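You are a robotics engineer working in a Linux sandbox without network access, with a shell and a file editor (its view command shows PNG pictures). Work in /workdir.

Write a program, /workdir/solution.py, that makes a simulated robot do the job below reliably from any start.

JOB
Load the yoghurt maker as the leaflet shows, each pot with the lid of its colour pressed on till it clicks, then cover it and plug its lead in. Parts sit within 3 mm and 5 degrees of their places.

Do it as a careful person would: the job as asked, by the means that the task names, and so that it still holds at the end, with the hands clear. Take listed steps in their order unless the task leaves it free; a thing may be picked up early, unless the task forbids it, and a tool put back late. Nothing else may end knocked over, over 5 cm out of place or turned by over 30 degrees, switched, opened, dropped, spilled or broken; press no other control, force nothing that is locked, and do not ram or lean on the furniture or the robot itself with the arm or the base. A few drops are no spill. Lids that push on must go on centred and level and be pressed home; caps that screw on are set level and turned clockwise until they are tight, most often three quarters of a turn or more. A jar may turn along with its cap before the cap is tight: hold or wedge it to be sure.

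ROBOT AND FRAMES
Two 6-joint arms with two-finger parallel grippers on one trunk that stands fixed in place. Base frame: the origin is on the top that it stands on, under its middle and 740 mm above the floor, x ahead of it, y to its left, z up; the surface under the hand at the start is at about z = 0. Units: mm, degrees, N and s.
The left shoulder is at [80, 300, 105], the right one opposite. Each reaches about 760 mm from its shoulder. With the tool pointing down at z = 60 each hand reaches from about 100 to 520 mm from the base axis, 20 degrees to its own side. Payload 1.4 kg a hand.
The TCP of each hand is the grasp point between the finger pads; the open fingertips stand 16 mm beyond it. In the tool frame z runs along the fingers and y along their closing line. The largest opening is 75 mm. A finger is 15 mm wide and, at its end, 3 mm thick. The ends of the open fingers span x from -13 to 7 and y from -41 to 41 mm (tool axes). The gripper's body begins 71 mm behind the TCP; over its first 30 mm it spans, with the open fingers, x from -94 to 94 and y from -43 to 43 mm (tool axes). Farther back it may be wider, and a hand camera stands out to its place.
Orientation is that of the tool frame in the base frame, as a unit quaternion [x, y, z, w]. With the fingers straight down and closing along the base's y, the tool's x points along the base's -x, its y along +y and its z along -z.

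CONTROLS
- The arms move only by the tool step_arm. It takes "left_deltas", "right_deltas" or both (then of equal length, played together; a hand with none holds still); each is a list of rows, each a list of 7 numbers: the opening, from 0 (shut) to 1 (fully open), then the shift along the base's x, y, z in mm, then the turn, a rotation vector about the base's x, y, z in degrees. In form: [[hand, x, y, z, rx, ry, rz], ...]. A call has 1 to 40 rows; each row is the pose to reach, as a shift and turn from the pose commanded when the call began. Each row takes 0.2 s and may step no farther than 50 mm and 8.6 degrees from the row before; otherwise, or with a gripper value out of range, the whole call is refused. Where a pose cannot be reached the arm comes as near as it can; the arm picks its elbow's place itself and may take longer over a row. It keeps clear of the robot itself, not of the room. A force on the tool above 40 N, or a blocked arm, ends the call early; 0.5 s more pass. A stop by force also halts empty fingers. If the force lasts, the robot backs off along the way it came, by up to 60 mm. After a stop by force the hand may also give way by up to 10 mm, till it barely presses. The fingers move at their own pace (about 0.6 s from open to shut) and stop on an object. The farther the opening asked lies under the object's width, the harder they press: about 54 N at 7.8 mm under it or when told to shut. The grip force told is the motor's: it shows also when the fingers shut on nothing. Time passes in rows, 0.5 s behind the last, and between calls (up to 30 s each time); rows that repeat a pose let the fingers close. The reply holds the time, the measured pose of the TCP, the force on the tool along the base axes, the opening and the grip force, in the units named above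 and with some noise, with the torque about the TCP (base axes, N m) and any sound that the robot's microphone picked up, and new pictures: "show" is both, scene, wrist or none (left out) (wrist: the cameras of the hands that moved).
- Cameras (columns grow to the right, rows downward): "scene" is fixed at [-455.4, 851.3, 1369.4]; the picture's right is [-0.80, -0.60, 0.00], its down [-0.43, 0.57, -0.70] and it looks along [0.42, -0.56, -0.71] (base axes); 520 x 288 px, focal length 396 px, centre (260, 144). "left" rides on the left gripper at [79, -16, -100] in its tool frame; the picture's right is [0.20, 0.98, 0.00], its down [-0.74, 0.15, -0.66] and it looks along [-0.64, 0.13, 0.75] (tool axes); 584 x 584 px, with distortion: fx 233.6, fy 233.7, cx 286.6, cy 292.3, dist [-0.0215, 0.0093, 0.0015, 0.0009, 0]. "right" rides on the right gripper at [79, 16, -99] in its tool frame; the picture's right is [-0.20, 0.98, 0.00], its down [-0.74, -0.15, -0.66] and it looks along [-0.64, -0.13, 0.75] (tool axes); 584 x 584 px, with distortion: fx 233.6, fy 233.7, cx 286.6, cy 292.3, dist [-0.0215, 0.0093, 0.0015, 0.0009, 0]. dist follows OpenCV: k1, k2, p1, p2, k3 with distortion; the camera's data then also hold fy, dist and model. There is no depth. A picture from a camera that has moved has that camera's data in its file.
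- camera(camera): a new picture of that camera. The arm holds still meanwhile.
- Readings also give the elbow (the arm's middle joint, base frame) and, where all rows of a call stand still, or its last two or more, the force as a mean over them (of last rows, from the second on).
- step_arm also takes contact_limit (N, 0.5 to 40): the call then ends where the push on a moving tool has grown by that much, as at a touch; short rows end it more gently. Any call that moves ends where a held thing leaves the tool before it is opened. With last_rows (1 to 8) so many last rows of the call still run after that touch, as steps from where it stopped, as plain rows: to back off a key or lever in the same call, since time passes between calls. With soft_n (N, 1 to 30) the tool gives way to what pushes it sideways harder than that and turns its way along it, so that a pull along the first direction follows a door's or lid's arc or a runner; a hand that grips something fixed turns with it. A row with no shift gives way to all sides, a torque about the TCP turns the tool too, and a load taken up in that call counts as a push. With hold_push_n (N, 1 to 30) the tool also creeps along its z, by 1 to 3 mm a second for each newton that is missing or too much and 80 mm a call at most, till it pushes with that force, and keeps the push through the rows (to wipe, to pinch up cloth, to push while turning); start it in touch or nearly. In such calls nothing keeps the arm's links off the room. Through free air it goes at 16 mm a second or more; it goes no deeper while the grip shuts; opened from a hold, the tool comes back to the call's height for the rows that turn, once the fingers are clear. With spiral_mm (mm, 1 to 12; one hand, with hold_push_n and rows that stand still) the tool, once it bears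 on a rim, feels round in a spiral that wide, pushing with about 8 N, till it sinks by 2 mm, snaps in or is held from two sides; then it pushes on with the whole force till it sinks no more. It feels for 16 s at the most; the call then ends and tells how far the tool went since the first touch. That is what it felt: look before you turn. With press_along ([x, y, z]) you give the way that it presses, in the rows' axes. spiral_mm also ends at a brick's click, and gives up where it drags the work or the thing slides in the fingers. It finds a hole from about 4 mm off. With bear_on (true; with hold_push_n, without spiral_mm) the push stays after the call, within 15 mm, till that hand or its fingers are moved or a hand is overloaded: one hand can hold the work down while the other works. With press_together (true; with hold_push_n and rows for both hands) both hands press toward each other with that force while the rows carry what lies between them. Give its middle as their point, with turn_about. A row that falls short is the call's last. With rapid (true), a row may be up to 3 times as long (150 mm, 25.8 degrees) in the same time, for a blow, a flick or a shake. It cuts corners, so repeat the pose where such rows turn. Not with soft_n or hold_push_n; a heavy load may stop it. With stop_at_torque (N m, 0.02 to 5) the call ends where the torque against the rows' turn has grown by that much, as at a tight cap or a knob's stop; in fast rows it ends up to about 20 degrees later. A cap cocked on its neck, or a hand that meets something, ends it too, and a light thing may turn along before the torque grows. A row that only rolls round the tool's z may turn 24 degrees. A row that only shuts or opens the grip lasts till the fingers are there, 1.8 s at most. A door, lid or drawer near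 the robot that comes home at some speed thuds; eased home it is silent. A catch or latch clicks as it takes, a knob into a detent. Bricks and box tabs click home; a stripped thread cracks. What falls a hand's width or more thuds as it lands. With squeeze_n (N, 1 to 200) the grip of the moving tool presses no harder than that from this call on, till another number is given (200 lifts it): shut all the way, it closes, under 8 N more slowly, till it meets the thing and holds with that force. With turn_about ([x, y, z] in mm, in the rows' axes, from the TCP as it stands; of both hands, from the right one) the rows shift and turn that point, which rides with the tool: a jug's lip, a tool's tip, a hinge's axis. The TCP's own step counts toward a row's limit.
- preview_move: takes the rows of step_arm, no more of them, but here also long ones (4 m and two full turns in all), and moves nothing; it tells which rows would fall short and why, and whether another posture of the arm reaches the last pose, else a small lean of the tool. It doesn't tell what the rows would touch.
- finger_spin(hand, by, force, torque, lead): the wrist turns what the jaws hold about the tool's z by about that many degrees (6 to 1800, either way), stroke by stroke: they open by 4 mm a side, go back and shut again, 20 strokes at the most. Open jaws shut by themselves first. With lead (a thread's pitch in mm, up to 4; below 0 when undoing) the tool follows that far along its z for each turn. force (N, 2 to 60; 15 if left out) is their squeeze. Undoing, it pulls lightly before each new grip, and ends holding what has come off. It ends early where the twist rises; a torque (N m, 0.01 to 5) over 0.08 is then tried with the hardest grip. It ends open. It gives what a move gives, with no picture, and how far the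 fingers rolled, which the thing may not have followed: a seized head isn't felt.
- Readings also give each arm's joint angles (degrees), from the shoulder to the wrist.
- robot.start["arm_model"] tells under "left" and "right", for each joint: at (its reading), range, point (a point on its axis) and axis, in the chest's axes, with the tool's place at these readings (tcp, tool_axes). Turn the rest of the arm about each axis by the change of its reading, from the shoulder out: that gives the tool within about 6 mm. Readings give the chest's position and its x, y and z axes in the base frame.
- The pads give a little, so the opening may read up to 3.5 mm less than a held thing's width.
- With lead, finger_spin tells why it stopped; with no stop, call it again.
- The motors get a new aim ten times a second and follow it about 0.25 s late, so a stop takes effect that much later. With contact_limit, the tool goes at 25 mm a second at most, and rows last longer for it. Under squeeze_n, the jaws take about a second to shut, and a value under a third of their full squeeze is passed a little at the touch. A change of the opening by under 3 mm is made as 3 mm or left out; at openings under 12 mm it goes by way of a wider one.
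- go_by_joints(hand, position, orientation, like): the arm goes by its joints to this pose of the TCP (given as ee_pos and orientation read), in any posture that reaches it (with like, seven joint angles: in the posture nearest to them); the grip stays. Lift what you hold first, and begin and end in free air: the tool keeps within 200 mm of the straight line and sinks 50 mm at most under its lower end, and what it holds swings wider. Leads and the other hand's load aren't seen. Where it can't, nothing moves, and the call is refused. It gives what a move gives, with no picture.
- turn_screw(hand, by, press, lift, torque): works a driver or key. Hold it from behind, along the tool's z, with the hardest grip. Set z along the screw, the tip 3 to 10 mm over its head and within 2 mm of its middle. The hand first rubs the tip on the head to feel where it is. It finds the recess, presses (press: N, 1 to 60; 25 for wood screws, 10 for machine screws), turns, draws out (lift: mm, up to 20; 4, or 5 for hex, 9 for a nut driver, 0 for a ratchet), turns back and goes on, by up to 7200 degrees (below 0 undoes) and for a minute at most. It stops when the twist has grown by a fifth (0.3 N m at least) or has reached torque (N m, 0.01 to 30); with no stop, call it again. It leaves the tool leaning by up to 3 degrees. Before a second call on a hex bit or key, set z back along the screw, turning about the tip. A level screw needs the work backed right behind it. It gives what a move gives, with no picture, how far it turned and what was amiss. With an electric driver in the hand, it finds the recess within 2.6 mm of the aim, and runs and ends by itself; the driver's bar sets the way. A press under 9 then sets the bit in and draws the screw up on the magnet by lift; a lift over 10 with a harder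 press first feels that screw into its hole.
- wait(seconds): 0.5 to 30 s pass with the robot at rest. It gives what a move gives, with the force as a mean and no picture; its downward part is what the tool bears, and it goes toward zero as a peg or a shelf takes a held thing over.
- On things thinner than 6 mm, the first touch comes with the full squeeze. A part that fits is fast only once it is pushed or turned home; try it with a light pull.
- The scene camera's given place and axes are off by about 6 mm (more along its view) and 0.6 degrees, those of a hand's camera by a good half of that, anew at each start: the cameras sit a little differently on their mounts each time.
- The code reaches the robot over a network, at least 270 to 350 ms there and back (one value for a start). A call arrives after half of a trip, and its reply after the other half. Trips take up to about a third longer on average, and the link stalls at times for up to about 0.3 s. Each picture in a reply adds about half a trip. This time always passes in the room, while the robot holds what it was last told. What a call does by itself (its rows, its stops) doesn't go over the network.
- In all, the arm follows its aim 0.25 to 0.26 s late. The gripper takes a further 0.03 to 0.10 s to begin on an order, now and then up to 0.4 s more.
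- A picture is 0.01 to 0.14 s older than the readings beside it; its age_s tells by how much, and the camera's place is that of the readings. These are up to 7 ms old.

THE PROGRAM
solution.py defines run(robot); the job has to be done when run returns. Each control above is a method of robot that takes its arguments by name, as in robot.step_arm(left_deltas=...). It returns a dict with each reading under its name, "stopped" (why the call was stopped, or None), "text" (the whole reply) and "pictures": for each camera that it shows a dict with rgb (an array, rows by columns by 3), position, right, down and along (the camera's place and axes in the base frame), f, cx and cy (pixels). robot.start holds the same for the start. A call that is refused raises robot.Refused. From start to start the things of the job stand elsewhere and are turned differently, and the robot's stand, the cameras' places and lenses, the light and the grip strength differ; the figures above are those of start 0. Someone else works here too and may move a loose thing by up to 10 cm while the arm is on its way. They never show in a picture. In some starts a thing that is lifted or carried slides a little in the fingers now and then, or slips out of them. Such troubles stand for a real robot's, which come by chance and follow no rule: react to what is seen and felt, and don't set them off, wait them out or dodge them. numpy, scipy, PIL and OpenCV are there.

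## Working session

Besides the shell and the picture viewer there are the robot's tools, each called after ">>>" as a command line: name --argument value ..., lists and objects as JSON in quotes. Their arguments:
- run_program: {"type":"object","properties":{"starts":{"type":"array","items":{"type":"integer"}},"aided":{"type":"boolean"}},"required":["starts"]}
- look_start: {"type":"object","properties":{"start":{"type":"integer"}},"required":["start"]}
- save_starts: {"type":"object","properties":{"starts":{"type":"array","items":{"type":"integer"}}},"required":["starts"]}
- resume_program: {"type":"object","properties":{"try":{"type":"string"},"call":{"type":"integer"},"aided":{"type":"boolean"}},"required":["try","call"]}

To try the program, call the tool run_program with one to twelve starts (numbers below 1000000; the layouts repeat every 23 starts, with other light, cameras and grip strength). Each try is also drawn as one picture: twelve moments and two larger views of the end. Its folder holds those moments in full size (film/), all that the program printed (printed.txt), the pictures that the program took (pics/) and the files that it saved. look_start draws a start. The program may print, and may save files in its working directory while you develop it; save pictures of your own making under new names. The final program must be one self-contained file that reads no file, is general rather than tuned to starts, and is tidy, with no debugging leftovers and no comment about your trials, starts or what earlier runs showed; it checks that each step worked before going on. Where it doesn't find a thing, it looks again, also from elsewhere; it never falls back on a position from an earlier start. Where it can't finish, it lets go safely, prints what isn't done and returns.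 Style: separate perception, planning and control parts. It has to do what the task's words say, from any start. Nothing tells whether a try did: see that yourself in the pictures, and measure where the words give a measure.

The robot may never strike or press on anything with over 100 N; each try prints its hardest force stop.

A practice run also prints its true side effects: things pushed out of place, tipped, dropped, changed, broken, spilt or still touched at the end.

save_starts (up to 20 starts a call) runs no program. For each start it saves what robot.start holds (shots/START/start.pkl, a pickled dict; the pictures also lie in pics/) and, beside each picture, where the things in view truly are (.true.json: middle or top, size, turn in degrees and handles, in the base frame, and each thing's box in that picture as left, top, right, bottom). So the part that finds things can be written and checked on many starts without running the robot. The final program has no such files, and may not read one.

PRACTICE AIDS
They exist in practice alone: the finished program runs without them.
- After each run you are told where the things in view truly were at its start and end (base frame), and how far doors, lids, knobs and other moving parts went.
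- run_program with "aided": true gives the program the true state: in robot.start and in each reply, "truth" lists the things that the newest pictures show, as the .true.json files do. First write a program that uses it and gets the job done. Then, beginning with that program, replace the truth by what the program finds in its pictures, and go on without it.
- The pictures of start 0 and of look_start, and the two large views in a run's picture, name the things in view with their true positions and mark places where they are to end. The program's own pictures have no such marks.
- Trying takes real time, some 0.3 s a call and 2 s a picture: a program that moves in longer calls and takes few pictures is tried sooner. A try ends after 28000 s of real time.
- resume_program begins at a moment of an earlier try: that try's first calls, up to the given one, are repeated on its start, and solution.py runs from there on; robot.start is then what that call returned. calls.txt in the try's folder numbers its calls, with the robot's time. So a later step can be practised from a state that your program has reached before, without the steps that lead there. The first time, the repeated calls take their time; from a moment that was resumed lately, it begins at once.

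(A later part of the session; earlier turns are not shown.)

```bash
cd /workdir && cat src/60_room.py src/65_plan.py
```

```text
# =============================================================================
# Planning: the room that a hand needs
# =============================================================================

MAST = [(0, 0, 56, 48), (0, 0, 30, 900)]        # upright cylinders: x, y, radius, top
MAST_GUARD = [(0, 0, 56, 62), (0, 0, 42, 900)]  # what the robot keeps hands out of
JOINT_MARGIN, LEAST_GAP, LEEWAY = 4.0, 1.5, 25.0


def hand_balls(arm, opening):
    """Balls (x, y, z, radius) in the tool frame that trace the fingers, the body, the wrist and the camera."""
    z, far, near, thick = np.transpose([
        (16, -6.5, 6.5, 2.5), (8, -12, 7, 3.5), (0, -18, 8, 4.5), (-8, -24, 8.5, 5.5), (-16, -31, 9, 7), (-24, -38, 9.5, 9.5),
        (-32, -47, 10, 12), (-40, -59, 10.5, 15), (-46, -72, 10.5, 17), (-52, -93, 11, 20), (-71, -93, 11, 21.5)])
    fingers = [np.c_[x, side * (opening / 2 + y), z, 0 * z]
               for x in np.linspace(far, near, 4) for y in (0 * z, thick) for side in (1, -1)]
    body = list(product((-94, -42, 11), (-43, 0, 43), (-58, -101), (0,)))
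    return np.vstack(fingers + [body, (-44, 0, -135, 35), (-44, 0, -175, 35), (84, 17 * arm.linkage.side, -105, 21)])


def load_balls(load):
    """Points round the foot of a held thing, in the tool frame. The wide cover may swing a good deal lower."""
    if load is None:
        return np.zeros((0, 4))
    swing = max(25.0, lean(inverse(load.pose) @ DOWN) - 20) if load.kind == "cover" else 0.0
    return np.c_[apply(load.pose, rings((RADIUS[load.kind],), -swing)), np.zeros(16)]


def gaps(poses, balls, solids):
    """For each upright cylinder, how near the balls come to it in these tool poses."""
    solids = np.array(solids, float)
    if not len(poses) or not len(balls):
        return np.full(len(solids), np.inf)
    points = np.vstack([apply(pose, balls[:, :3]) for pose in poses])[:, None]
    aside = np.hypot(points[..., 0] - solids[:, 0], points[..., 1] - solids[:, 1]) - solids[:, 2]
    above = points[..., 2] - solids[:, 3]
    distance = np.where((aside > 0) & (above > 0), np.hypot(aside, above), np.maximum(aside, above))
    return (distance - np.tile(balls[:, 3], len(poses))[:, None]).min(0)


def arm_rods(linkage, joints):
    """Rods (end, end, radius) round an arm's base plate, shoulder and upper arm, which the robot keeps hands out of."""
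    shoulder = linkage.frames(joints)[0]
    joint, elbow = apply(shoulder, [(0, 0, 0), (0, 0, linkage.UPPER)])
    return [(linkage.base + (0, -77, 26), linkage.base + (0, 77, 26), 45), (linkage.base + (0, 0, 85), joint, 54),
            (joint, elbow, 48)]


def rod_gap(points, sizes, start, end, radius):
    along = np.clip((points - start) @ (end - start) / length(end - start) ** 2, 0, 1)
    return (np.linalg.norm(points - start - np.outer(along, end - start), axis=1) - sizes).min() - radius


@dataclass
class Shaft:
    """The way up from a working pose to the height of travel."""
    pose: np.ndarray
    offsets: tuple = ((0.0,) * 6,)      # shifts and turns of the pose, by growing height
    cost: float = 0.0
    opening: float = FULL_OPENING       # of the fingers, for which there is room in it

    def at(self, height):
        offsets = np.transpose(self.offsets)
        change = [np.interp(height, offsets[2], values) for values in offsets]
        return moved(self.pose, np.r_[change[:2], height, change[3:]])

    @property
    def height(self):
        return self.offsets[-1][2]

    @property
    def top(self):
        return self.at(self.height)

    def between(self, start, end):
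        """Poses from one height to another."""
        return [self.at(height) for height in np.linspace(start, end, 2 + int(abs(end - start) / 20))]


def shaft_over(arm, pose, balls, ceiling, margin=JOINT_MARGIN, leeway=0.0):
    """Straight up till all balls are over the ceiling, or None if there is no way.

    Where the joints' range ends, the hand leans outwards by up to the leeway, and is drawn in.
    """
    calibration, inward = arm.calibration, unit(bearing(arm.linkage.base - pose[:3, 3]))
    rise = max(0.0, ceiling - (apply(pose, balls[:, :3])[:, 2] - balls[:, 3]).min())
    offsets, pull, tilt, strain = [], 0.0, 0.0, calibration.strain(pose)
    for height in np.linspace(0, rise, 1 + math.ceil(rise / 12)):
        while True:
            offset = np.r_[height * UP + pull * inward, tilt * np.cross(UP, inward)]
            there = moved(pose, offset)
            if calibration.room(there) >= margin and calibration.strain(there) <= strain:
                break
            if tilt + 1 <= min(leeway, height / 5):
                tilt += 1
            elif pull + 4 <= 1.4 * height:
                pull += 4
            else:
                return None
        offsets.append(offset)
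    return Shaft(pose, tuple(offsets))


def stance(arm, swing, radius, z, tilt):
    """A pose that faces away from the arm's foot."""
    return hand_pose(arm.linkage.base + radius * unit(swing) + z * UP, swing, tilt)


def rest_pose(arm):
    return stance(arm, -60 * arm.linkage.side, 190, 167, 9)


class Space:
    """Finds free ways for one hand among the things of a scene, while the other arm rests."""

    def __init__(self, scene, arms):
        self.scene, self.arms = scene, arms
        self.shunned = []       # moves that have turned out not to work

    @property
    def ceiling(self):
        """The height over which hands and loads travel."""
        return max([118.0] + [solid[3] + 22 for solid in self.scene.solids()])

    def body_gap(self, arm, poses, balls):
        """How near the hand comes to the mast and the arms' feet, and the arm to the mast, as the robot reckons it."""
        resting = [rod for other in self.arms if other is not arm
                   for rod in arm_rods(other.linkage, other.linkage.joints(rest_pose(other)))]
        found = [99.0]
        for pose in poses:
            wrist = apply(pose, -Linkage.TOOL) * [1, 1, 0]
            found.append(rod_gap(np.zeros((1, 3)), MAST_GUARD[1][2], arm.linkage.base, wrist, 25))
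            if pose[0, 3] < 310:
                joints = arm.calibration.joints(pose)
                read = arm.linkage.forward(joints)
                points = apply(read, balls[:, :3])
                found += [rod_gap(points, 0.4 * balls[:, 3], *rod) for rod in resting + arm_rods(arm.linkage, joints)]
                found.append(gaps([read], balls, MAST_GUARD).min())
        return min(found)

    def can_push(self, arm, pose, force, balls):
        """Whether the motors may lead the joints as far as it takes to push down in this pose."""
        joints = arm.calibration.joints(pose)
        aimed = joints + arm.linkage.give(joints, -force * UP)
        return arm.linkage.room(aimed) > 0 and self.body_gap(arm, [arm.calibration.tool(aimed)], balls) > 0

    def failures(self, arm, pose, opening):
        """How often a grip like this one has turned out not to work."""
        changes = (difference(pose, move.pick.pose) for move in self.shunned if (move.arm, move.pick.opening) == (arm, opening))
        return sum(length(change[:3]) < 15 and length(change[3:]) < 7 for change in changes)

    def best_shaft(self, arm, choices, opening, without=(), load=None, floor=0.0, leeway=0.0, push=0.0, stroke=(0, 0, 0)):
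        """Of (cost, pose) choices, the shaft that costs least once tight spots count too; None if all are blocked.

        At the shaft's foot the hand may have to push down with a force, giving way to it, or to make a stroke (tool axes).
        """
        hand, carried, ceiling = hand_balls(arm, opening), load_balls(load), self.ceiling
        solids = self.scene.solids(without) + MAST + [(0, 0, 9999, floor)]
        best = None
        for cost, pose in sorted(choices, key=lambda choice: choice[0]):
            if best and cost >= best.cost:
                break
            shaft = shaft_over(arm, pose, np.vstack([hand, carried]), ceiling, leeway=leeway)
            if shaft is None:
                continue
            poses = [moved(pose, offset) for offset in shaft.offsets]
            drawn_in = [pose for pose, offset in zip(poses, shaft.offsets) if offset[:2].any()]
            poses += line(pose, pose @ shift(*stroke))
            free = np.minimum(gaps(poses + [raised(pose, -7 * bool(push))], hand, solids), gaps(drawn_in, carried, solids) - 4)
            if free.min() < LEAST_GAP or arm.calibration.room(poses[-1]) < JOINT_MARGIN:
                continue
            if push and not self.can_push(arm, pose, push, hand):
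                continue
            body = self.body_gap(arm, poses, hand)
            if body >= LEAST_GAP:
                tightness = (np.maximum(1 - free / 12, 0) ** 2).sum() + 2 * max(0.0, 1 - body / 25) ** 2
                stretch = arm.calibration.strain(pose) + max(0.0, 1 - arm.calibration.room(pose) / 20)
                shaft.opening = opening
                shaft.cost = (cost + 3 * tightness + 2 * stretch + length(shaft.offsets[-1][:2]) / 40
                              + 6 * self.failures(arm, pose, opening))
                best = min(best or shaft, shaft, key=lambda shaft: shaft.cost)
        return best

    def way_up(self, arm, balls):
        """From where the tool is to the height of travel. A load is kept level if that can be done."""
        margin = min(1.0, arm.calibration.room(arm.tool))
        for leeway in (0, 3, 8, LEEWAY) if arm.load else (LEEWAY,):
            shaft = shaft_over(arm, arm.tool, balls, self.ceiling, margin, leeway)
            if shaft:
                return shaft.between(0, shaft.height)
        return line(arm.tool, raised(arm.tool, 50))

    def route(self, arm, end, opening, load=None):
        """Up, round the arm's foot where nothing is in the way, and on to a pose at the height of travel."""
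        balls = np.vstack([hand_balls(arm, opening), load_balls(load)])
        base, up = arm.linkage.base, self.way_up(arm, balls)
        start, solids = up[-1], self.scene.solids() + MAST
        least_room = min(1.0, arm.calibration.room(start), arm.calibration.room(end)) - 1

        def free(poses):
            return np.r_[gaps(poses, balls, solids), self.body_gap(arm, poses, balls)]

        @cache
        def is_open(one, other, wanted, slack):
            path = sweep(base, stops[one], stops[other])
            return (min(map(arm.calibration.room, path)) > least_room - slack
                    and (free(path) > np.minimum(at_ends - 3, wanted)).all())

        at_ends, (stops, detours) = free([start, end]), self.detours(arm, start, end)
        for demands, detour in product(((10.0, 0.0), (10.0, 2.0), (1.0, 2.0)), detours):
            legs = list(zip([0, *detour], [*detour, 1]))
            if all(is_open(*leg, *demands) for leg in legs):
                return up + [pose for one, other in legs for pose in sweep(base, stops[one], stops[other])]
        raise Trouble(f"the {arm.name} hand finds no free way")

    @staticmethod
    def detours(arm, start, end):
        """Poses to pass through, beginning with start and end, and lists of their numbers to try in turn."""
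        base, stops = arm.linkage.base, [start, end]
        swings, radii = zip(*((bearing(pose[:3, 3] - base), apart(pose[:3, 3], base)) for pose in stops))

        def numbered(poses):
            stops.extend(poses)
            return list(range(len(stops) - len(poses), len(stops)))

        def beside(pose, swing, radius):
            steps = [(other - radius) * unit(swing) for other in (min(*radii, 450), 300, 210)]
            return [shift(*step) @ pose for step in steps + [90 * unit(angle) for angle in (0, 50, -50)]]

        leaving, arriving = (numbered(beside(*one)) for one in zip((start, end), swings, radii))
        height, tilt = max(start[2, 3], end[2, 3]), (lean(start @ DOWN) + lean(end @ DOWN)) / 2
        middles = numbered([stance(arm, np.mean(swings), radius, height, tilt) for radius in (np.mean(radii), 300, 210)])
        direct = [[]] if apart(start[:3, 3], end[:3, 3]) < 80 else []
        pairs = sorted(product(leaving, arriving), key=sum)
        return stops, (direct + [list(pair) for pair in zip(leaving[:3], arriving)] + [[middle] for middle in middles]
                       + [[one, *middle, other] for middle in [[]] + [[one] for one in middles] for one, other in pairs])

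# =============================================================================
# Planning: grips and moves
# =============================================================================

@dataclass
class Grip:
    height: float       # over the thing's foot
    width: float
    approach: float     # the opening on the way to it
    release: float      # the opening that lets it go
    fitting_tilt: float  # the most that the hand may lean when it fits the thing into the maker


GRIPS = {"pot": Grip(39, 53.3, 75, 64, 35), "lid": Grip(12.5, 54.4, 75, 66, 45), "cover": Grip(77, 31, 60, 55, 45),
         "plug": Grip(10, 18.9, 45, 40, 5), "maker": Grip(36, 20.7, 40, 40, 10)}
TILTS = (15, 10, 20, 5, 25, 0, 30, 35, 40, 45, 50, 55, 60, 64, 68, 72)
ON_RIM = shift(-30, 0, 27.3) @ turn(1, 85)      # how a lid is set down to be flipped,
FLIP_STROKE, FLIP_TILT = (55, 0, -8), 45        # the way that the hand then goes, and its lean when it takes the lid
TIP = 16.0              # from the TCP to the fingers' ends
WEB = 36.0              # from the maker's middle to the wall between two wells
LID_FORCE, PLUG_FORCE, DRAG_FORCE, FLIP_FORCE = 33.0, 30.0, 7.0, 14.0
FLIP_SQUEEZE, FULL_SQUEEZE = 12.0, 200.0
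EASY_COST, STAGE_COST, DRAG_COST, HANDOVER_COST = 8.0, 2.0, 9.0, 4.0


def grip_pose(kind, tilt):
    """The tool in the frame of a thing that it grips, heading along x. A level hand holds by its very tips."""
    level = max(0.0, tilt - 55) / 20
    return hand_pose((GRIPS[kind].height + 4 * level) * UP, 0, tilt) @ shift(0, 0, -9 - 4 * level)


@dataclass
class Move:
    """What to do with a thing next: "fit" it into the maker, "stage" it nearer, "drag" it into reach or "flip" it."""
    action: str
    arm: object
    thing: Thing
    pick: Shaft
    goal: np.ndarray
    cost: float


def cheapest(moves):
    return min(filter(None, moves), key=lambda move: move.cost, default=None)


class Planner(Space):
    """Chooses arms, grips and places."""

    def shun(self, move):
        self.shunned.append(move)

    def nearest_arm(self, place):
        return min(self.arms, key=lambda arm: apart(arm.linkage.base, place))

    def site(self, arm, place, grip, opening, **options):
        """The best shaft to a round thing's place, from any side."""
        outward, step = bearing(place - arm.linkage.base), 5 if apart(place, arm.linkage.base) < 160 else 15
        choices = [(abs(aside) / 45, standing(place, outward + aside) @ grip) for aside in range(-90, 91, step)]
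        return self.best_shaft(arm, choices, opening, **options)

    def drop_site(self, action, arm, load, place, without=()):
        """The best shaft down which a held thing, posed in the tool frame, gets to a place."""
        return self.site(arm, place, inverse(load.pose), GRIPS[load.kind].release, load=load, without=without,
                         push=LID_FORCE * ((action, load.kind) == ("fit", "lid")))

    def carry(self, action, arm, thing, goal, original=None):
        """The best way for one arm to take a thing to a goal in one grip, or None."""
        best, sizes = None, GRIPS[thing.kind]
        for opening, tilt in product((sizes.approach, sizes.release), TILTS):
            cost = abs(tilt - 14) / 10 + 2 * (opening < sizes.approach)
            if action == "fit" and tilt > sizes.fitting_tilt or best and cost >= best.cost:
                continue
            grip = grip_pose(thing.kind, tilt)
            pick = self.site(arm, thing.place, grip, opening, without=[original], floor=thing.place[2])
            drop = pick and self.drop_site(action, arm, replace(thing, pose=inverse(grip)), goal, [thing, original])
            if drop:
                best = cheapest([best, Move(action, arm, thing, pick, goal, cost + pick.cost + drop.cost)])
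        return best

    def spots(self, thing, arm, margin=0.0):
        """Free places, the handiest for this arm and for the one at the maker first."""
        fitter = self.nearest_arm(self.scene.maker.place)

        def cost(spot):
            ranges = [apart(spot, one.linkage.base) for one in (arm, fitter)]
            return (sum(max(0, 260 - far) * 3 + max(0, far - 330) for far in ranges)
                    + 3 * max(0.0, 170 - length(spot)) + 0.2 * apart(spot, thing.place))

        spread = []
        for spot in sorted(self.scene.free_spots(thing, margin), key=cost):
            if len(spread) < 12 and all(apart(spot, other) > 40 for other in spread):
                spread.append(spot)
        return spread

    def flip_sites(self, arm, lid, load, without=()):
        """Free places, each with a shaft down which a held lid gets to stand there on its rim."""
        grip = ON_RIM @ inverse(load.pose)
        for spot in self.spots(lid, arm, 40):
            shaft = self.site(arm, spot, grip, GRIPS["lid"].release, load=load, without=without, leeway=LEEWAY,
                              stroke=FLIP_STROKE @ grip[:3, :3])
            if shaft:
                yield spot, shaft

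    def flipping(self, arm, lid, original=None):
        """A move that takes an upturned lid in a grip in which it can be turned over, or None."""
        grip = grip_pose("lid", FLIP_TILT)
        pick = self.site(arm, lid.place, grip, FULL_OPENING, without=[original], floor=lid.place[2])
        if pick and any(self.flip_sites(arm, lid, replace(lid, pose=inverse(grip)), [lid, original])):
            return Move("flip", arm, lid, pick, lid.place, pick.cost)
        return None

    def main_moves(self, thing, goal, original=None):
        """The moves that fit a thing from where it is, or that flip it if it needs that first."""
        if thing.upturned:
            return (self.flipping(arm, thing, original) for arm in self.arms)
        return [self.carry("fit", self.nearest_arm(self.scene.maker.place), thing, goal, original)]

    def staging(self, arm, thing, goal):
        """A move to a free place from which the thing's main move can be made."""
        if not self.carry("stage", arm, thing, thing.place):
            return None
        for spot in self.spots(thing, arm):
            move = self.carry("stage", arm, thing, spot)
            if move and any(self.main_moves(replace(thing, pose=standing(spot)), goal, thing)):
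                return replace(move, cost=move.cost + STAGE_COST)
        return None

    def dragging(self, thing):
        """A move that draws a lid or the cover by the shut fingertips: nearer if it is far, or away from an arm's foot.

        The tips hook over a lid's far edge if they get there. If they only press on its top they may slide,
        so then the stroke is too short for them to slide off and flip it.
        """
        arm = self.nearest_arm(thing.place)
        outward, far = bearing(thing.place - arm.linkage.base), apart(thing.place, arm.linkage.base)
        top, outs = (HEIGHT["lid"], (36, 16, 4)) if thing.kind == "lid" else (COVER_TOP, (-34, -46, -58))

        def tips(out, *angles):
            return hand_pose(thing.place + top * UP + out * unit(outward), *angles) @ shift(0, 0, -TIP)

        if far > 400:       # with the camera out to one side
            choices = [(tilt / 10 + (outs[0] - out) / 4, tips(out, outward, tilt, roll))
                       for out, tilt, roll in product(outs, (45, 52, 58, 63), (90, -90))]
        else:
            choices = [(abs(aside) / 45 + out / 4, tips(out, outward + aside, tilt))
                       for out, tilt, aside in product((0, 6, 16), (0, 5, 10, 20), range(-60, 61, 5))]
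        pick = (far > 400 or far < 160) and self.best_shaft(arm, choices, 0, without=[thing])
        if not pick:
            return None
        out = (apply(pick.pose, TIP * UP) - thing.place) @ unit(outward)
        stroke = 24 if far < 160 else -out - 20 if 0 < out < RADIUS["lid"] else -80

        def open_part(aside):
            steps = np.outer(np.linspace(0, stroke, 11), unit(outward + aside))
            free = [gaps([shift(*step) @ pick.pose], hand_balls(arm, 0), self.scene.solids([thing])).min() > 5
                    and self.scene.has_room(thing, thing.place + step, 2) for step in steps[1:]]
            return steps[np.cumprod(free).sum()]

        way = max(map(open_part, (0, 20, -20)), key=lambda way: round(length(way)))
        return Move("drag", arm, thing, pick, thing.place + way, DRAG_COST + pick.cost) if length(way) > 15 else None

    def next_move(self, things, goal, at_hand=None):
        """The best move for getting any of these things to a goal in the maker, or None. An arm at hand is preferred."""
        def priced(moves):
            return [replace(move, cost=move.cost + HANDOVER_COST * (at_hand not in (None, move.arm))) for move in moves if move]

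        fitter = self.nearest_arm(self.scene.maker.place)
        things = sorted(things, key=lambda thing: apart(thing.place, fitter.linkage.base))
        moves = priced(move for thing in things for move in self.main_moves(thing, goal))
        for thing in things:
            if not any(move.cost < EASY_COST for move in moves):
                moves += priced([thing.kind != "pot" and self.dragging(thing)]
                                + [self.staging(arm, thing, goal) for arm in self.arms])
        return cheapest(moves)

    def plugging(self, plug, maker, margin, without=()):
        """The best grip for taking the plug to the socket of a maker in this pose and pushing it home, or None.

        The hand heads towards the lead, so that its camera looks down on the socket.
        The joints have to stay a margin from their limits.
        """
        seat = maker @ PLUG_SEAT
        tail, anchor = apply(seat, (-70, 0, 0)), apply(plug.pose, (-450, 0, 0))
        in_the_way = crosses_cylinder(anchor - maker[:3, 3], tail[None] - maker[:3, 3], RADIUS["maker"] + 10, 99).any()
        strain = (50 * in_the_way + max(0.0, apart(tail, anchor) - 420) / 15 + (apart(seat[:3, 3], plug.place) / 120) ** 4
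                  + (wrap(bearing(seat[:, 0]) - bearing(plug.pose[:, 0])) / 90) ** 2)
        moves = []
        for arm, tilt in product(self.arms, (0, 3, GRIPS["plug"].fitting_tilt)):
            grip = turn(2, 180) @ grip_pose("plug", tilt)
            joints = arm.calibration.joints(seat @ grip)
            room = min(arm.linkage.room(joints + arm.linkage.give(joints, PLUG_FORCE * seat[:3, 0])),
                       *(arm.calibration.room(seat @ shift(*offset) @ grip) for offset in ((0, 0, 0), (-30, 0, 25))))
            pick = room > margin and self.best_shaft(arm, [(0.0, plug.pose @ grip)], GRIPS["plug"].approach, without,
                                                     floor=plug.place[2], leeway=LEEWAY)
            if pick:
                cost = strain + pick.cost + tilt / 10 + 2 * max(0.0, 1 - room / 10)
                moves.append(Move("fit", arm, plug, pick, seat[:3, 3], cost))
        return cheapest(moves)

    def maker_turn(self, plug, reluctance):
        """By how much to turn the maker for the plug to reach its socket; not at all if that is nearly as good."""
        options = [(move.cost + abs(angle) / 90 + reluctance * bool(angle), angle)
                   for angle in range(-180, 181, 5) if abs(angle) != 5
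                   for move in [self.plugging(plug, self.scene.maker.pose @ turn(2, angle), 4, self.scene.loose)] if move]
        if not options:
            raise Trouble("there is no way to get the plug into the socket")
        return min(options)[1]

    def stroke(self, angle):
        """A grip on a wall between two wells by which the empty maker can be turned that far."""
        maker = self.scene.maker
        arm, choices = self.nearest_arm(maker.place), []
        for wall, side, tilt in product(range(0, 360, 60), (90, -90), (0, 5, 10)):
            grip = turn(2, wall) @ standing((WEB, 0, 0), side) @ grip_pose("maker", tilt)
            end = maker.pose @ turn(2, angle) @ grip
            if shaft_over(arm, end, hand_balls(arm, 40), self.ceiling):
                choices.append((tilt / 10 + 2 * max(0.0, 1 - arm.calibration.room(end) / 20), maker.pose @ grip))
        pick = self.best_shaft(arm, choices, GRIPS["maker"].approach, without=[maker])
        if pick is None:
            raise Trouble("there is no way to take hold of the maker")
        return Move("turn", arm, maker, pick, maker.place, pick.cost)

    def lookout(self, place, arm=None):
        """An arm, and a pose from which its camera has a near look at a place."""
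        arm = arm or self.nearest_arm(place)
        radius = float(np.clip(apart(place, arm.linkage.base) - 70, 190, 560))
        tilt = np.interp(radius, (300, 560), (15, 48))
        return arm, stance(arm, bearing(place - arm.linkage.base), radius, self.ceiling + 70, tilt)
```

```bash
cd /workdir && cat src/70_control.py src/80_job.py
```

```text
# =============================================================================
# Control: moving soft arms precisely
# =============================================================================

def read_pose(reply, name):
    pose = shift(*reply[name + "_ee_pos"])
    pose[:3, :3] = Rotation.from_quat(reply[name + "_orientation"]).as_matrix()
    return pose


def stated_mount(reply, name):
    picture = reply["pictures"][name]
    camera = shift(*picture["position"])
    camera[:3, :3] = Rotation.from_matrix(np.transpose([picture[axis] for axis in ("right", "down", "along")])).as_matrix()
    return inverse(read_pose(reply, name)) @ camera


class Arm:
    """One arm. It is told true poses, and corrects what its soft joints leave over."""
    ROW_SHIFT, ROW_TURN, ROW_ELBOW, CALL_ROWS = 46.0, 8.0, 8.0, 40
    TOUCH, BLOCKED = 5.0, 14.0

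    def __init__(self, robot, name):
        self.robot, self.name = robot, name
        self.linkage = Linkage(name)
        self.calibration = Calibration(self.linkage)
        self.calibration.mount = stated_mount(robot.start, name)
        self.note(robot.start)
        self.aim, self.asked_opening = self.read, FULL_OPENING
        self.load = None        # the held thing, posed in the tool frame
        self.snapped = False    # whether a snap was heard since this was last reset
        self.held_off = False   # whether the robot cut the last move short to keep clear of itself

    def note(self, reply):
        self.reply, self.read = reply, read_pose(reply, self.name)
        self.joints = self.linkage.joints(self.read)
        self.opening = reply[self.name + "_grip_width"]
        self.force = np.array(reply[self.name + "_ft_force"])

    @property
    def tool(self):
        return self.calibration.tool(self.joints)

    def view(self):
        """What the hand camera shows once the arm has stopped swinging."""
        for _ in range(0 if self.name in self.reply.get("pictures", {}) else 4):
            before = self.joints
            self.send([self.aim], look=True)
            if abs(self.joints - before).max() < 0.4:
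                break
        return View(self.reply["pictures"][self.name], self.calibration.mount, self.tool, self.opening)

    def as_read(self, pose):
        return self.linkage.forward(self.calibration.joints(pose))

    def deltas(self, start, aims, opening):
        return {self.name + "_deltas": [[opening / FULL_OPENING, *map(float, difference(start, aim))] for aim in aims]}

    def may_follow(self, path, opening):
        """Whether the robot would find the arm clear of itself all along a path of true poses."""
        reply = self.robot.preview_move(**self.deltas(self.aim, map(self.as_read, path), opening))
        return "would meet" not in reply["text"]

    def send(self, aims, look=False):
        """Play aims as rows; slowly with the cover, which swings easily."""
        poses, pace = [self.aim], 0.4 if self.load and self.load.kind == "cover" else 1.0
        for aim in aims:
            bend = abs(self.linkage.joints(aim)[2] - self.linkage.joints(poses[-1])[2])
            poses += line(poses[-1], aim, pace * self.ROW_SHIFT, pace * self.ROW_TURN, bend / (pace * self.ROW_ELBOW))
        for first in range(1, len(poses), self.CALL_ROWS):
            part = poses[first:first + self.CALL_ROWS]
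            self.note(self.robot.step_arm(**self.deltas(poses[first - 1], part, self.asked_opening),
                                          show="wrist" if look else "none"))
            text, stopped = self.reply["text"], self.reply["stopped"]
            self.snapped |= bool(re.search(r"heard.*(snap|click)", text))
            self.held_off = "would meet" in text
            fell_short = re.search(rf"out of reach[^(]*\b{len(part)}\b", text)
            self.aim = self.read if stopped else part[-1]
            if stopped:
                raise Trouble(f"the {self.name} arm was stopped")
            if self.held_off or fell_short:     # the motors' aim has stopped short too; the force tells where
                self.aim = self.linkage.forward(self.joints + self.linkage.give(self.joints, -self.force))
            if self.held_off:
                return

    def follow(self, path):
        """Move through true poses, leaving the joints' lag as it comes."""
        aims = [self.as_read(pose) for pose in path]
        for _ in range(4):
            self.send(aims + aims[-1:])
            miss = difference(self.read, aims[-1])
            if length(miss[:3]) < 24 and length(miss[3:]) < 6:
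                return
            nearest = int(np.argmin([length(difference(self.read, aim)[:3]) for aim in aims]))
            self.aim, aims = self.read, aims[nearest + 2:] or aims[-1:]
        raise Trouble(f"the {self.name} hand does not get to where it should")

    def nudge(self, pose):
        """Move straight to a true pose nearby, keeping up the lead that the aim has now."""
        change = difference(self.read, self.as_read(pose))
        if length(change[3:]) < 0.9:
            change[3:] = 0
        aim = moved(self.aim, change)
        self.send(line(self.aim, aim, 12) + [aim])

    def settle(self, pose, within=0.7, rise=4.0, tries=5):
        """Nudge the tool until the readings put it straight over or under the pose."""
        for _ in range(tries):
            miss = difference(self.tool, pose)
            if length(miss[:2]) < within and abs(miss[2]) < rise and length(miss[3:]) < 1.3:
                return
            self.nudge(raised(pose, -miss[2]) if abs(miss[2]) < rise else pose)
            if self.force[2] > self.BLOCKED + 6:
                raise Trouble(f"the {self.name} hand met something")

    def sink(self, shaft, beyond=0.0):
        """Feel down a shaft to its foot, or that much beyond. Returns the height at which the tool stopped."""
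        for _ in range(40):
            height = self.tool[2, 3] - shaft.pose[2, 3]
            if height < 0.8 - beyond or self.force[2] > (self.TOUCH if height < 6 else self.BLOCKED):
                break
            self.nudge(shaft.at(max(height - np.clip(height / 2, 2.5, 6), -beyond)))
            if self.held_off:
                break
        return self.tool[2, 3] - shaft.pose[2, 3]

    def lead(self):
        """How far the motors' aim is ahead of the joints."""
        return self.linkage.joints(self.aim) - self.joints

    def short_of(self, goal, way):
        return float((goal[:3, 3] - self.tool[:3, 3]) @ way)

    def bear(self, goal, way, force, lead):
        """Push along a way with a force beyond that of the given lead, keeping in line with the goal."""
        joints = self.calibration.joints(shift(*(-self.short_of(goal, way) * way)) @ goal)
        aim = self.linkage.forward(joints + lead + self.linkage.give(joints, force * way))
        self.send(line(self.aim, aim, 6) + [aim] * 2)

    def set_opening(self, opening):
        self.asked_opening = opening
        self.send([self.aim] * 3)

    def set_squeeze(self, force):
        self.note(self.robot.step_arm(**self.deltas(self.aim, [self.aim] * 5, self.asked_opening), squeeze_n=force, show="none"))

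    def holds(self, kind):
        return self.asked_opening == 0 and abs(self.opening - GRIPS[kind].width) < 4


# =============================================================================
# The job
# =============================================================================

# As the leaflet shows: plain in the middle, then damson, then quince, which starts by the socket.
LEAFLET = [("white", 0), ("purple", 2), ("purple", 4), ("purple", 6), ("yellow", 1), ("yellow", 3), ("yellow", 5)]

# Stances (outward swing, radius, height, tilt) of a first and a second round of pictures.
SURVEYS = [[(40, 200, 250, 20), (-5, 200, 250, 20), (-50, 200, 250, 20), (-60, 170, 170, 3), (0, 190, 170, 3), (60, 190, 170, 3)],
           [(55, 200, 250, 30), (15, 200, 250, 30), (-25, 200, 250, 30), (-65, 190, 200, 10), (60, 190, 170, 3)]]


class Job:
    TRIES = 5

    def __init__(self, robot):
        self.robot = robot
        self.arms = [Arm(robot, "left"), Arm(robot, "right")]
        self.scene = Scene()
        self.planner = Planner(self.scene, self.arms)
        self.handler = Handler(self.arms, self.scene, self.planner)
        self.shots = {}

    def steps(self):
        """The steps in their order, as (description, method, arguments)."""
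        return ([("find the things", self.survey, ()), ("turn the socket towards the plug", self.face_socket, ())]
                + [(f"put a {colour} pot in well {well}", self.load_pot, (colour, well)) for colour, well in LEAFLET]
                + [(f"press a {colour} lid on the pot in well {well}", self.lid_pot, (colour, well)) for colour, well in LEAFLET]
                + [("put the cover on", self.put_cover_on, ()), ("plug the lead in", self.plug_in, ())])

    def survey(self):
        """Look round with both hands, calibrate the arms and map the table."""
        stances = SURVEYS[bool(self.shots)]
        for arm in self.arms:
            taken = []
            for swing, *rest in stances:
                self.handler.go(arm, stance(arm, -swing * arm.linkage.side, *rest))
                taken.append((arm.view(), arm.joints))
            arm.calibration.mount = measure_mount([view for view, _ in taken])
            for view, joints in taken:
                view.remount(arm.calibration.mount)
                self.shots[view] = arm.calibration, joints
        maker = calibrate_by_survey(self.shots)
        if maker is None:
            raise Trouble("the maker is not to be seen")
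        self.scene.maker = Thing("maker", "white", maker, error=3.0)
        for view in self.shots:
            self.scene.take_in(view)
        self.shots.clear()

    def search(self, kind, colour, found):
        """Look where the thing was, behind the maker and all over the table, till found() gives something."""
        known = [thing.place for thing in self.scene.loose if (thing.kind, thing.colour) == (kind, colour)]
        maker = self.scene.maker.place
        behind = maker + 90 * unit(bearing(maker - self.planner.nearest_arm(maker).linkage.base))
        sweeps = [(place, arm) for arm in sorted(self.arms, key=lambda arm: apart(arm.linkage.base, maker))
                  for swing, radius in product((0, 45, -45), (260, 480))
                  for place in [arm.linkage.base + radius * unit(swing)] if radius < 300 or self.scene.is_charted(place)]
        places = [(place, None) for place in self.scene.hints[-2:][::-1] + known[:3] + [behind]] + sweeps
        self.scene.hints = []
        result = found()
        while not result and places:
            self.handler.look_at(*places.pop(0))
            result = found()
        if not result:
            raise Trouble(f"no {Thing(kind, colour, np.eye(4)).name} is to be found within reach")
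        return result

    def fetch(self, kind, colour, seat):
        """Get a thing into the hand that can fit it, by way of other places if need be. Returns that arm."""
        def next_move(things, at_hand=None):
            return self.planner.next_move(things, apply(self.scene.maker.pose, seat), at_hand)

        actions = {"fit": self.handler.pick_up, "stage": self.handler.stage, "drag": self.handler.drag,
                   "flip": self.handler.flip}
        for _ in range(10):
            for arm in self.arms:
                if arm.load:
                    return arm
            move = self.search(kind, colour, lambda: next_move(self.scene.of_kind(kind, colour)))
            try:
                if self.handler.inspect(move):
                    move = self.handler.vetted(move.arm, partial(next_move, [move.thing], move.arm))
                    if move:
                        actions[move.action](move)
            except Trouble:
                self.planner.shun(move)
                raise
        raise Trouble(f"the {kind} could not be fetched")

    def find_plug(self):
        return self.search("plug", "dark", lambda: max(self.scene.of_kind("plug", "dark"), default=None,
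                                                       key=lambda plug: plug.support))

    def face_socket(self):
        """While the maker is empty and light, turn it if the plug could not be pushed into its socket otherwise."""
        self.handler.look_at(self.find_plug().place)
        home = self.scene.maker.place.copy()
        for stroke in range(8):
            angle = self.planner.maker_turn(self.find_plug(), reluctance=0.7 if stroke else 2.0)
            if angle == 0:
                return
            self.handler.turn_maker(angle / math.ceil(abs(angle) / 45), home)
        raise Trouble("the maker does not turn")

    def fitted(self, arm, shaft, seat):
        """Let go of the thing in its seat, and see that it stays there."""
        part = replace(arm.load, pose=seat)
        if not self.scene.admit(self.handler.let_go(arm, shaft), part):
            raise Trouble(f"the {part.name} is not in its place")

    def load_pot(self, colour, well):
        seat = WELLS[well] + WELL_FLOOR * UP
        arm = self.fetch("pot", colour, seat)
        shaft, _ = self.handler.insert(arm, seat, DECK - WELL_FLOOR + 10, depth=8)
        self.fitted(arm, shaft, standing(seat))

    def lid_pot(self, colour, well):
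        seat = WELLS[well] + LID_SEAT * UP
        arm = self.fetch("lid", colour, seat)
        shaft, lead = self.handler.insert(arm, seat, WELL_FLOOR + HEIGHT["pot"] - LID_SEAT + 8, depth=7)
        if not self.handler.press_home(arm, shaft, lead):
            raise Trouble("the lid does not click")
        self.fitted(arm, shaft, standing(seat))

    def put_cover_on(self):
        seat = DECK * UP
        arm = self.fetch("cover", "green", seat)
        for _ in range(3):
            shaft, lead = self.handler.insert(arm, seat, LID_SEAT + HEIGHT["lid"] - DECK + 10, depth=10)
            self.handler.rub_in(arm, shaft, lead)
            cover = arm.load
            with suppress(Trouble):
                return self.fitted(arm, shaft, standing(seat))
            self.handler.take_again(arm, shaft, cover)
        raise Trouble("the cover does not go down inside the rim")

    def plug_in(self):
        arm = next((arm for arm in self.arms if arm.load), None)
        if arm is None:
            plan = partial(self.planner.plugging, self.find_plug(), self.scene.maker.pose, margin=-6)
            move = plan()
            move = move and self.handler.inspect(move) and plan()
            if not move:
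                raise Trouble("the plug cannot be taken")
            self.handler.pick_up(move, lift=40)
            arm = move.arm
        for aside in (0, -2.5, 2.5, -5, 5):
            if self.handler.push_plug(arm, self.handler.offer_plug(arm, aside)):
                break
        else:
            raise Trouble("the plug does not click in")
        balls, seated = hand_balls(arm, GRIPS["plug"].release), self.scene.maker.pose @ PLUG_SEAT @ inverse(arm.load.pose)
        shaft = shaft_over(arm, seated, balls, self.planner.ceiling, 0, LEEWAY) or Shaft(seated)
        self.fitted(arm, shaft, PLUG_SEAT)

    def quietly(self, action, *arguments):
        """Carry out an action. Returns the trouble that it ran into, or None."""
        try:
            action(*arguments)
        except (Trouble, self.robot.Refused, ValueError, ArithmeticError) as trouble:
            return trouble
        return None

    def attempt(self, action, arguments):
        """Try a step, and again after trouble. Returns the last trouble if it never works."""
        for _ in range(self.TRIES):
            trouble = self.quietly(action, *arguments)
            if trouble is None:
                break
            self.quietly(self.handler.recover)
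            self.quietly(self.handler.put_back)
        return trouble

    def run(self):
        steps = self.steps()
        for index, (description, action, arguments) in enumerate(steps):
            trouble = self.attempt(action, arguments)
            if trouble:
                print(f"Could not {description}: {trouble}.")
                print("Not done: " + "; ".join(step[0] for step in steps[index:]) + ".")
                self.quietly(self.handler.put_back)
                break
        else:
            print("The maker is loaded, covered and plugged in.")
        for arm in self.arms:
            self.quietly(self.handler.park, arm)


def run(robot):
    Job(robot).run()
```

```bash
cd /workdir && cat src/75_handle.py
```

```text
# =============================================================================
# Control: handling things
# =============================================================================

class Handler:
    """Takes things and sets them down, checking each move by eye and by feel."""

    def __init__(self, arms, scene, planner):
        self.arms, self.scene, self.planner = arms, scene, planner
        self.way_back = None    # the shaft from which the held thing came
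        self.maker_slid = 0.0   # how far the plug has pushed the maker

    def go(self, arm, end, then=()):
        opening = arm.opening if arm.load else arm.asked_opening
        arm.follow(self.planner.route(arm, end, opening, arm.load) + list(then))

    def park(self, arm):
        if apart(arm.tool[:3, 3], rest_pose(arm)[:3, 3]) > 30:
            self.go(arm, rest_pose(arm))

    def travel(self, arm, end, opening=None, then=()):
        """Go to a pose at the height of travel, with the other arm out of the way, and look."""
        for other in self.arms:
            if other is not arm:
                self.park(other)
        if opening is not None:
            arm.asked_opening = opening
        self.go(arm, end, then)
        return arm.view()

    def descend(self, arm, shaft, height, opening=None):
        return self.travel(arm, shaft.top, opening, shaft.between(shaft.height, min(height, shaft.height)))

    def look_at(self, place, arm=None):
        view = self.travel(*self.planner.lookout(place, arm), FULL_OPENING)
        self.scene.take_in(view)
        self.scene.review(view, place)

    def inspect(self, move):
        """Hover over a thing and measure it and its neighbours. False if it is not there."""
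        arm, opening = move.arm, move.pick.opening or FULL_OPENING
        over = shaft_over(arm, move.pick.top, hand_balls(arm, opening), self.planner.ceiling, 0, LEEWAY) or move.pick
        view = self.travel(arm, over.top, opening)
        self.scene.take_in(view)
        if move.thing in self.scene.loose and self.scene.confirm(view, move.thing, 8):
            return True
        self.scene.forget(move.thing)
        return False

    def is_allowed(self, move):
        try:
            path = self.planner.route(move.arm, move.pick.top, move.pick.opening)[::-3][:30][::-1]
        except Trouble:
            return False
        return move.arm.may_follow(path + [raised(move.pick.pose, -3)], move.pick.opening)

    def vetted(self, arm, plan):
        """The best move that plan() gives, leaving out any that the robot would not let this hovering arm make."""
        for _ in range(8):
            move = plan()
            if move is None or move.arm is not arm:
                break
            if self.is_allowed(move):
                return move
            self.planner.shun(move)
        return None

    def close_in(self, move):
        """Come down near a thing and measure it again. Returns the shaft to it."""
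        arm, thing, shaft = move.arm, move.thing, move.pick
        hold, top = inverse(thing.pose) @ shaft.pose, max(0.0, thing.place[2]) + HEIGHT[thing.kind]
        near = max(top + 45 - shaft.pose[2, 3], top + 10 - (shaft.pose @ arm.calibration.mount)[2, 3])
        hidden = (move.action, thing.kind) == ("drag", "cover")     # shut fingers may hide its knob
        if not self.scene.confirm(self.descend(arm, shaft, near, shaft.opening), thing, 5) and not hidden:
            raise Trouble(f"the {thing.name} is no longer where it was")
        shaft = replace(shaft, pose=thing.pose @ hold)
        arm.settle(shaft.at(top + 22 - shaft.pose[2, 3]), within=1.0)
        return shaft

    def grip(self, arm, shaft, kind):
        """Sink to the foot of a shaft and shut the fingers on what is there."""
        if arm.sink(shaft) > 6:
            raise Trouble(f"the fingers met something on their way to the {kind}")
        arm.set_opening(0)
        if not arm.holds(kind):
            raise Trouble(f"the fingers missed the {kind}")

    def pick_up(self, move, lift=60.0):
        arm, thing = move.arm, move.thing
        shaft = self.close_in(move)
        self.grip(arm, shaft, thing.kind)
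        arm.load, self.way_back = replace(thing, pose=pose_in_hand(arm.tool, thing)), shaft
        self.scene.lifted(thing)
        arm.nudge(shaft.at(20))
        arm.follow(shaft.between(30, min(lift, shaft.height)))
        self.check_load(arm)

    def check_load(self, arm):
        """Measure how the held thing sits in the fingers. Returns the picture, and the thing in the base frame."""
        view = arm.view()
        if not arm.holds(arm.load.kind):
            raise Trouble(f"the {arm.load.name} has slipped out of the fingers")
        measure_load(view, arm.load)
        return view, replace(arm.load, pose=view.tool @ arm.load.pose)

    def let_go(self, arm, shaft):
        """Open the fingers, rise from the thing and look."""
        arm.set_opening(GRIPS[arm.load.kind].release)
        arm.load = None
        arm.nudge(raised(arm.tool, 22))
        arm.follow(shaft.between(35, max(35.0, min(65.0, shaft.height))))
        return arm.view()

    def set_down(self, arm, shaft):
        """Stand the held thing on the table at the foot of a shaft."""
        self.descend(arm, shaft, 30)
        self.check_load(arm)
        arm.settle(shaft.at(15), within=3.0)
        if arm.sink(shaft, beyond=20) > 15:
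            raise Trouble(f"something is in the way of the {arm.load.name}")
        thing = replace(arm.load, pose=arm.tool @ arm.load.pose, error=4.0)
        thing.pose = standing(thing.place * [1, 1, 0], bearing(thing.pose[:, 0]))
        self.scene.loose.append(thing)
        self.let_go(arm, shaft)

    def stage(self, move):
        """Take a thing to a free place."""
        arm = move.arm
        self.pick_up(move)
        shaft = self.planner.drop_site("stage", arm, arm.load, move.goal)
        if shaft:
            self.travel(arm, shaft.top)
            self.scene.take_in(*self.check_load(arm))
        if not shaft or not self.scene.has_room(arm.load, move.goal):
            shaft = self.way_back
        self.set_down(arm, shaft)

    def flip(self, move):
        """Stand an upturned lid on its rim and wheel it over between the fingers, which hold it only lightly for that."""
        arm = move.arm
        self.pick_up(move)
        sites = self.planner.flip_sites(arm, move.thing, arm.load)
        spot, shaft = min(sites, key=lambda site: site[1].cost, default=(None, None))
        if not shaft:
            raise Trouble("there is no room to turn the lid over")
        self.descend(arm, shaft, 25)
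        arm.settle(shaft.at(12), within=2.0)
        self.scene.loose.append(replace(arm.load, pose=standing(spot), error=20.0, upturned=False))
        arm.load, lead, onward = None, arm.lead(), shift(*(5 * unit(heading_of(shaft.pose))))
        arm.sink(shaft, beyond=12)
        touch = pose = arm.tool
        arm.set_squeeze(FLIP_SQUEEZE)
        try:
            for force in np.minimum(np.arange(3.0, 20.0, 1.5), FLIP_FORCE):
                if arm.short_of(touch, UP) < 10:
                    pose = onward @ pose
                    arm.bear(pose, -UP, force, lead)
            arm.bear(pose, -UP, 0, lead)
        finally:
            arm.asked_opening = GRIPS["lid"].release
            arm.set_squeeze(FULL_SQUEEZE)
        self.look_at(spot, arm)

    def drag(self, move):
        """Draw a thing over the table under the shut fingertips."""
        arm, thing = move.arm, move.thing
        shaft = self.close_in(move)
        lead, way = arm.lead(), (move.goal - thing.place) * [1, 1, 0]
        arm.sink(shaft, beyond=8)
        for pose in [shaft.pose] * 2 + line(shaft.pose, shift(*way) @ shaft.pose, 10):
            arm.bear(pose, -UP, DRAG_FORCE, lead)
        arm.bear(pose, -UP, 0, lead)
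        followed = 0.75 if thing.kind == "lid" else 0.3      # the tips slide on it as well
        thing.pose, thing.error = shift(*(followed * way)) @ thing.pose, 12.0
        arm.follow(line(arm.tool, raised(arm.tool, 50)))
        self.look_at(thing.place, arm)

    def find_maker_again(self, arm, held=None, doubt=5.0):
        """Measure the maker from where the hand is; if it has been moved, look for it."""
        if not self.scene.track_maker(arm.view(), held, doubt):
            raise Trouble("the maker is not where it was")

    def turn_maker(self, angle, home):
        """Turn the empty maker by one stroke, and bring it back towards its home place."""
        move = self.planner.stroke(angle)
        arm, maker = move.arm, move.thing
        self.travel(arm, move.pick.top, GRIPS["maker"].approach)
        self.find_maker_again(arm, doubt=8)
        shaft = self.planner.stroke(angle).pick
        hold = inverse(maker.pose) @ shaft.pose
        self.descend(arm, shaft, 45)
        self.find_maker_again(arm)
        shaft = replace(shaft, pose=maker.pose @ hold)
        arm.settle(shaft.at(25), within=1.0)
        self.grip(arm, shaft, "maker")
        hold, end = inverse(maker.pose) @ arm.tool, standing((*home[:2], maker.place[2]), bearing(maker.pose[:, 0]) + angle)
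        for _ in range(2):
            arm.nudge(raised(maker.pose, 4) @ hold)
        for pose in line(maker.pose, end, 20, 12):
            arm.nudge(raised(pose, 4) @ hold)
        maker.pose = standing((*(arm.tool @ inverse(hold))[:2, 3], end[2, 3]), bearing((arm.tool @ inverse(hold))[:, 0]))
        arm.follow([maker.pose @ hold])
        arm.set_opening(GRIPS["maker"].release)
        arm.follow(self.planner.way_up(arm, hand_balls(arm, arm.opening)))
        self.find_maker_again(arm, doubt=12)

    def bring(self, arm, seat, entry):
        """Carry the held thing to over its seat in the maker. Returns the shaft to the seat."""
        def plan():
            for drop in (0, 4):     # what is held low down falls the last bit
                shaft = self.planner.drop_site("fit", arm, arm.load, apply(self.scene.maker.pose, seat + drop * UP))
                if shaft:
                    return shaft
            raise Trouble(f"there is no room to fit the {arm.load.name} in this grip")

        self.travel(arm, plan().top)
        self.find_maker_again(arm, self.check_load(arm)[1], doubt=8)
        shaft = plan()
        self.descend(arm, shaft, entry + 12)
        return shaft

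    def line_up(self, arm, shaft, seat, entry):
        """Steer the held thing by eye to the entry height straight over a seat. Returns the corrected shaft."""
        heading = bearing((shaft.pose @ arm.load.pose)[:, 0])
        for _ in range(3):
            self.find_maker_again(arm, self.check_load(arm)[1])
            shaft = replace(shaft, pose=standing(apply(self.scene.maker.pose, seat), heading) @ inverse(arm.load.pose))
            miss = difference(shaft.at(entry), arm.tool)
            arm.settle(shaft.at(entry))
            if length(miss[:2]) < 2.5 and miss[2] < 6:
                break
        return shaft

    def insert(self, arm, seat, entry, depth):
        """Lower the held thing to within a depth of its seat, feeling round for the way in if it lands on a rim.

        Returns the shaft to the seat, and the motors' lead in free air.
        """
        shaft = self.bring(arm, seat, entry)
        for x, y in ((0, 0), (0, 0), (2.5, 0), (-2.5, 0), (0, 2.5), (0, -2.5)):
            shaft = self.line_up(arm, shaft, seat + (x, y, 0), entry)
            lead, arm.snapped = arm.lead(), False
            if arm.sink(shaft, beyond=10) < depth:
                return shaft, lead
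            arm.bear(shaft.pose, -UP, 0, lead)
            arm.nudge(shaft.at(entry + 4))
        raise Trouble(f"the {arm.load.name} does not go down into its place")

    def rub_in(self, arm, shaft, lead):
        """Rub the held cover to all sides, so that it drops inside the maker's rim if it has landed on it."""
        inward = bearing(arm.linkage.base - shaft.pose[:3, 3])
        for side in [10 * unit(inward + angle) for angle in range(0, 360, 60)] + [np.zeros(3)]:
            arm.bear(shaft.pose, -UP, 4, lead + arm.linkage.give(arm.joints, side))
        arm.bear(shaft.pose, -UP, 0, lead)

    def take_again(self, arm, shaft, load):
        """Go back down a shaft to a thing that has just been let go, and grip it as before."""
        arm.follow(shaft.between(arm.tool[2, 3] - shaft.pose[2, 3], 35))
        arm.settle(shaft.at(25), within=1.0)
        self.grip(arm, shaft, load.kind)
        arm.load = load

    def press_home(self, arm, shaft, lead):
        """Press the held lid down till it snaps on, and ease off. False if it does not."""
        with suppress(Trouble):     # the snap may come with a stop by force
            for force in np.arange(6, LID_FORCE + 1, 3):
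                if not arm.snapped and arm.force[2] < 34:
                    arm.bear(shaft.pose, -UP, force, lead)
        arm.bear(shaft.pose, -UP, 0, lead)
        return arm.snapped

    def offer_plug(self, arm, aside):
        """Carry the held plug to just before and over the socket. Returns the tool's pose for the seated plug."""
        def before(gap, height):    # with the nose a little up, for it droops under a push
            return self.scene.maker.pose @ shift(gap, aside, height) @ PLUG_SEAT @ turn(1, -2) @ inverse(arm.load.pose)

        if self.maker_slid > 100:
            raise Trouble("the maker slides away from the plug")
        arm.follow(sweep(arm.linkage.base, arm.tool, before(PLUG_NOSE + 22, 26), 15, 4))
        for gap, height in ((10, 14), (4, 10)):
            if not self.scene.track_socket(*self.check_load(arm)):
                raise Trouble("the socket is not to be seen")
            if lean(before(0, 0) @ DOWN) > 8:
                raise Trouble("the plug has swung round in the fingers")
            arm.settle(before(PLUG_NOSE + gap, height), within=1.2)
        arm.sink(Shaft(before(PLUG_NOSE + 3, 3.5)))
        return before(0, 0)

    def enter_socket(self, arm, seated, way, lead):
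        """Lean the plug on the socket's face and slide it down into the mouth. Returns the line to push along."""
        goal = raised(seated, 3.5)
        for force in (1, 3, 6):
            arm.bear(goal, way, force, lead)
        on_face = arm.short_of(seated, way)
        for _ in range(10):
            if arm.force[2] > arm.TOUCH + 1 or arm.tool[2, 3] < seated[2, 3] - 3 or arm.short_of(seated, way) < on_face - 2:
                break
            goal = raised(goal, -1.5)
            arm.bear(goal, way, 6, lead)
        return goal, on_face

    def push_plug(self, arm, seated):
        """Push the plug in till it snaps, rocking it if need be, and ease off. False if it does not snap.

        Under a firm push the plug also bears down on the socket, which holds the maker in its place.
        """
        way, lead, arm.snapped = -self.scene.maker.pose[:3, 0], arm.lead(), False
        goal, on_face = self.enter_socket(arm, seated, way, lead)

        def push(force, rock=(0, 0, 0)):
            """Bear on the plug, giving way to the socket in height and keeping it straight. Returns how far it went."""
            nonlocal goal
            before, down = arm.short_of(seated, way), np.interp(force, (15, 24), (0, 5))
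            if not arm.snapped:
                rise = np.clip((arm.force[2] - 4 - down) / 6, -1, 1)
                goal = moved(goal, np.r_[0, 0, rise, 0.5 * difference(arm.tool, seated)[3:]])
                arm.bear(moved(goal, np.r_[0, 0, 0, self.scene.maker.pose[:3, :3] @ rock]), way, force,
                         lead + arm.linkage.give(arm.joints, -down * UP))
            return before - arm.short_of(seated, way)

        with suppress(Trouble):     # the snap may come with a stop by force
            for force in range(9, 34, 3):
                slides = push(force) > 7 and force > 15
                nose_in = arm.short_of(seated, way) < on_face - 8.5
                if slides or length(arm.force) > 35.5 or force > 21 and not nose_in:
                    break
            for rock in ((0, 3.5, 0), (0, -3.5, 0), (0, 0, 3.5), (0, 0, -3.5)) if nose_in else ():
                if arm.short_of(seated, way) > -60:
                    push(15, rock)
                    push(min(force - 3 * slides, 30), rock)
        arm.bear(goal, way, 0, lead)
        self.note_slide((arm.tool - seated)[:3, 3] * [1, 1, 0] + (0 if arm.snapped else PLUG_NOSE / 2) * way, way)
        if not arm.snapped:
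            self.pull_out(arm, goal, -way, lead)
        return arm.snapped

    def note_slide(self, slide, way):
        """Follow the maker if the plug has pushed it along."""
        if slide @ way > 5:
            self.scene.maker.pose = shift(*slide) @ self.scene.maker.pose
            self.maker_slid += length(slide)

    def pull_out(self, arm, goal, way, lead):
        """Draw a plug that has not snapped in straight back till it is clear of the socket."""
        start = arm.tool
        for force in range(4, 25, 4):
            arm.bear(goal, way, force, lead)
            if arm.short_of(start, way) < -PLUG_NOSE - 5:
                break
        arm.bear(goal, way, 0, lead)

    def recover(self):
        """After trouble: rise clear, with the fingers open unless they still hold their load."""
        for arm in self.arms:
            if arm.load and not arm.holds(arm.load.kind):
                self.scene.hints.append(arm.tool[:3, 3] * [1, 1, 0])
                arm.load = None
            if not arm.load and arm.asked_opening == 0 and arm.opening > 3:
                arm.set_opening(min(FULL_OPENING, arm.opening + 14))
            if not arm.load or arm.load.kind != "plug":
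                balls = np.vstack([hand_balls(arm, arm.opening), load_balls(arm.load)])
                arm.follow(self.planner.way_up(arm, balls))

    def put_back(self):
        """Return whatever is held to where it came from."""
        for arm in self.arms:
            if arm.load:
                self.set_down(arm, self.way_back)
```

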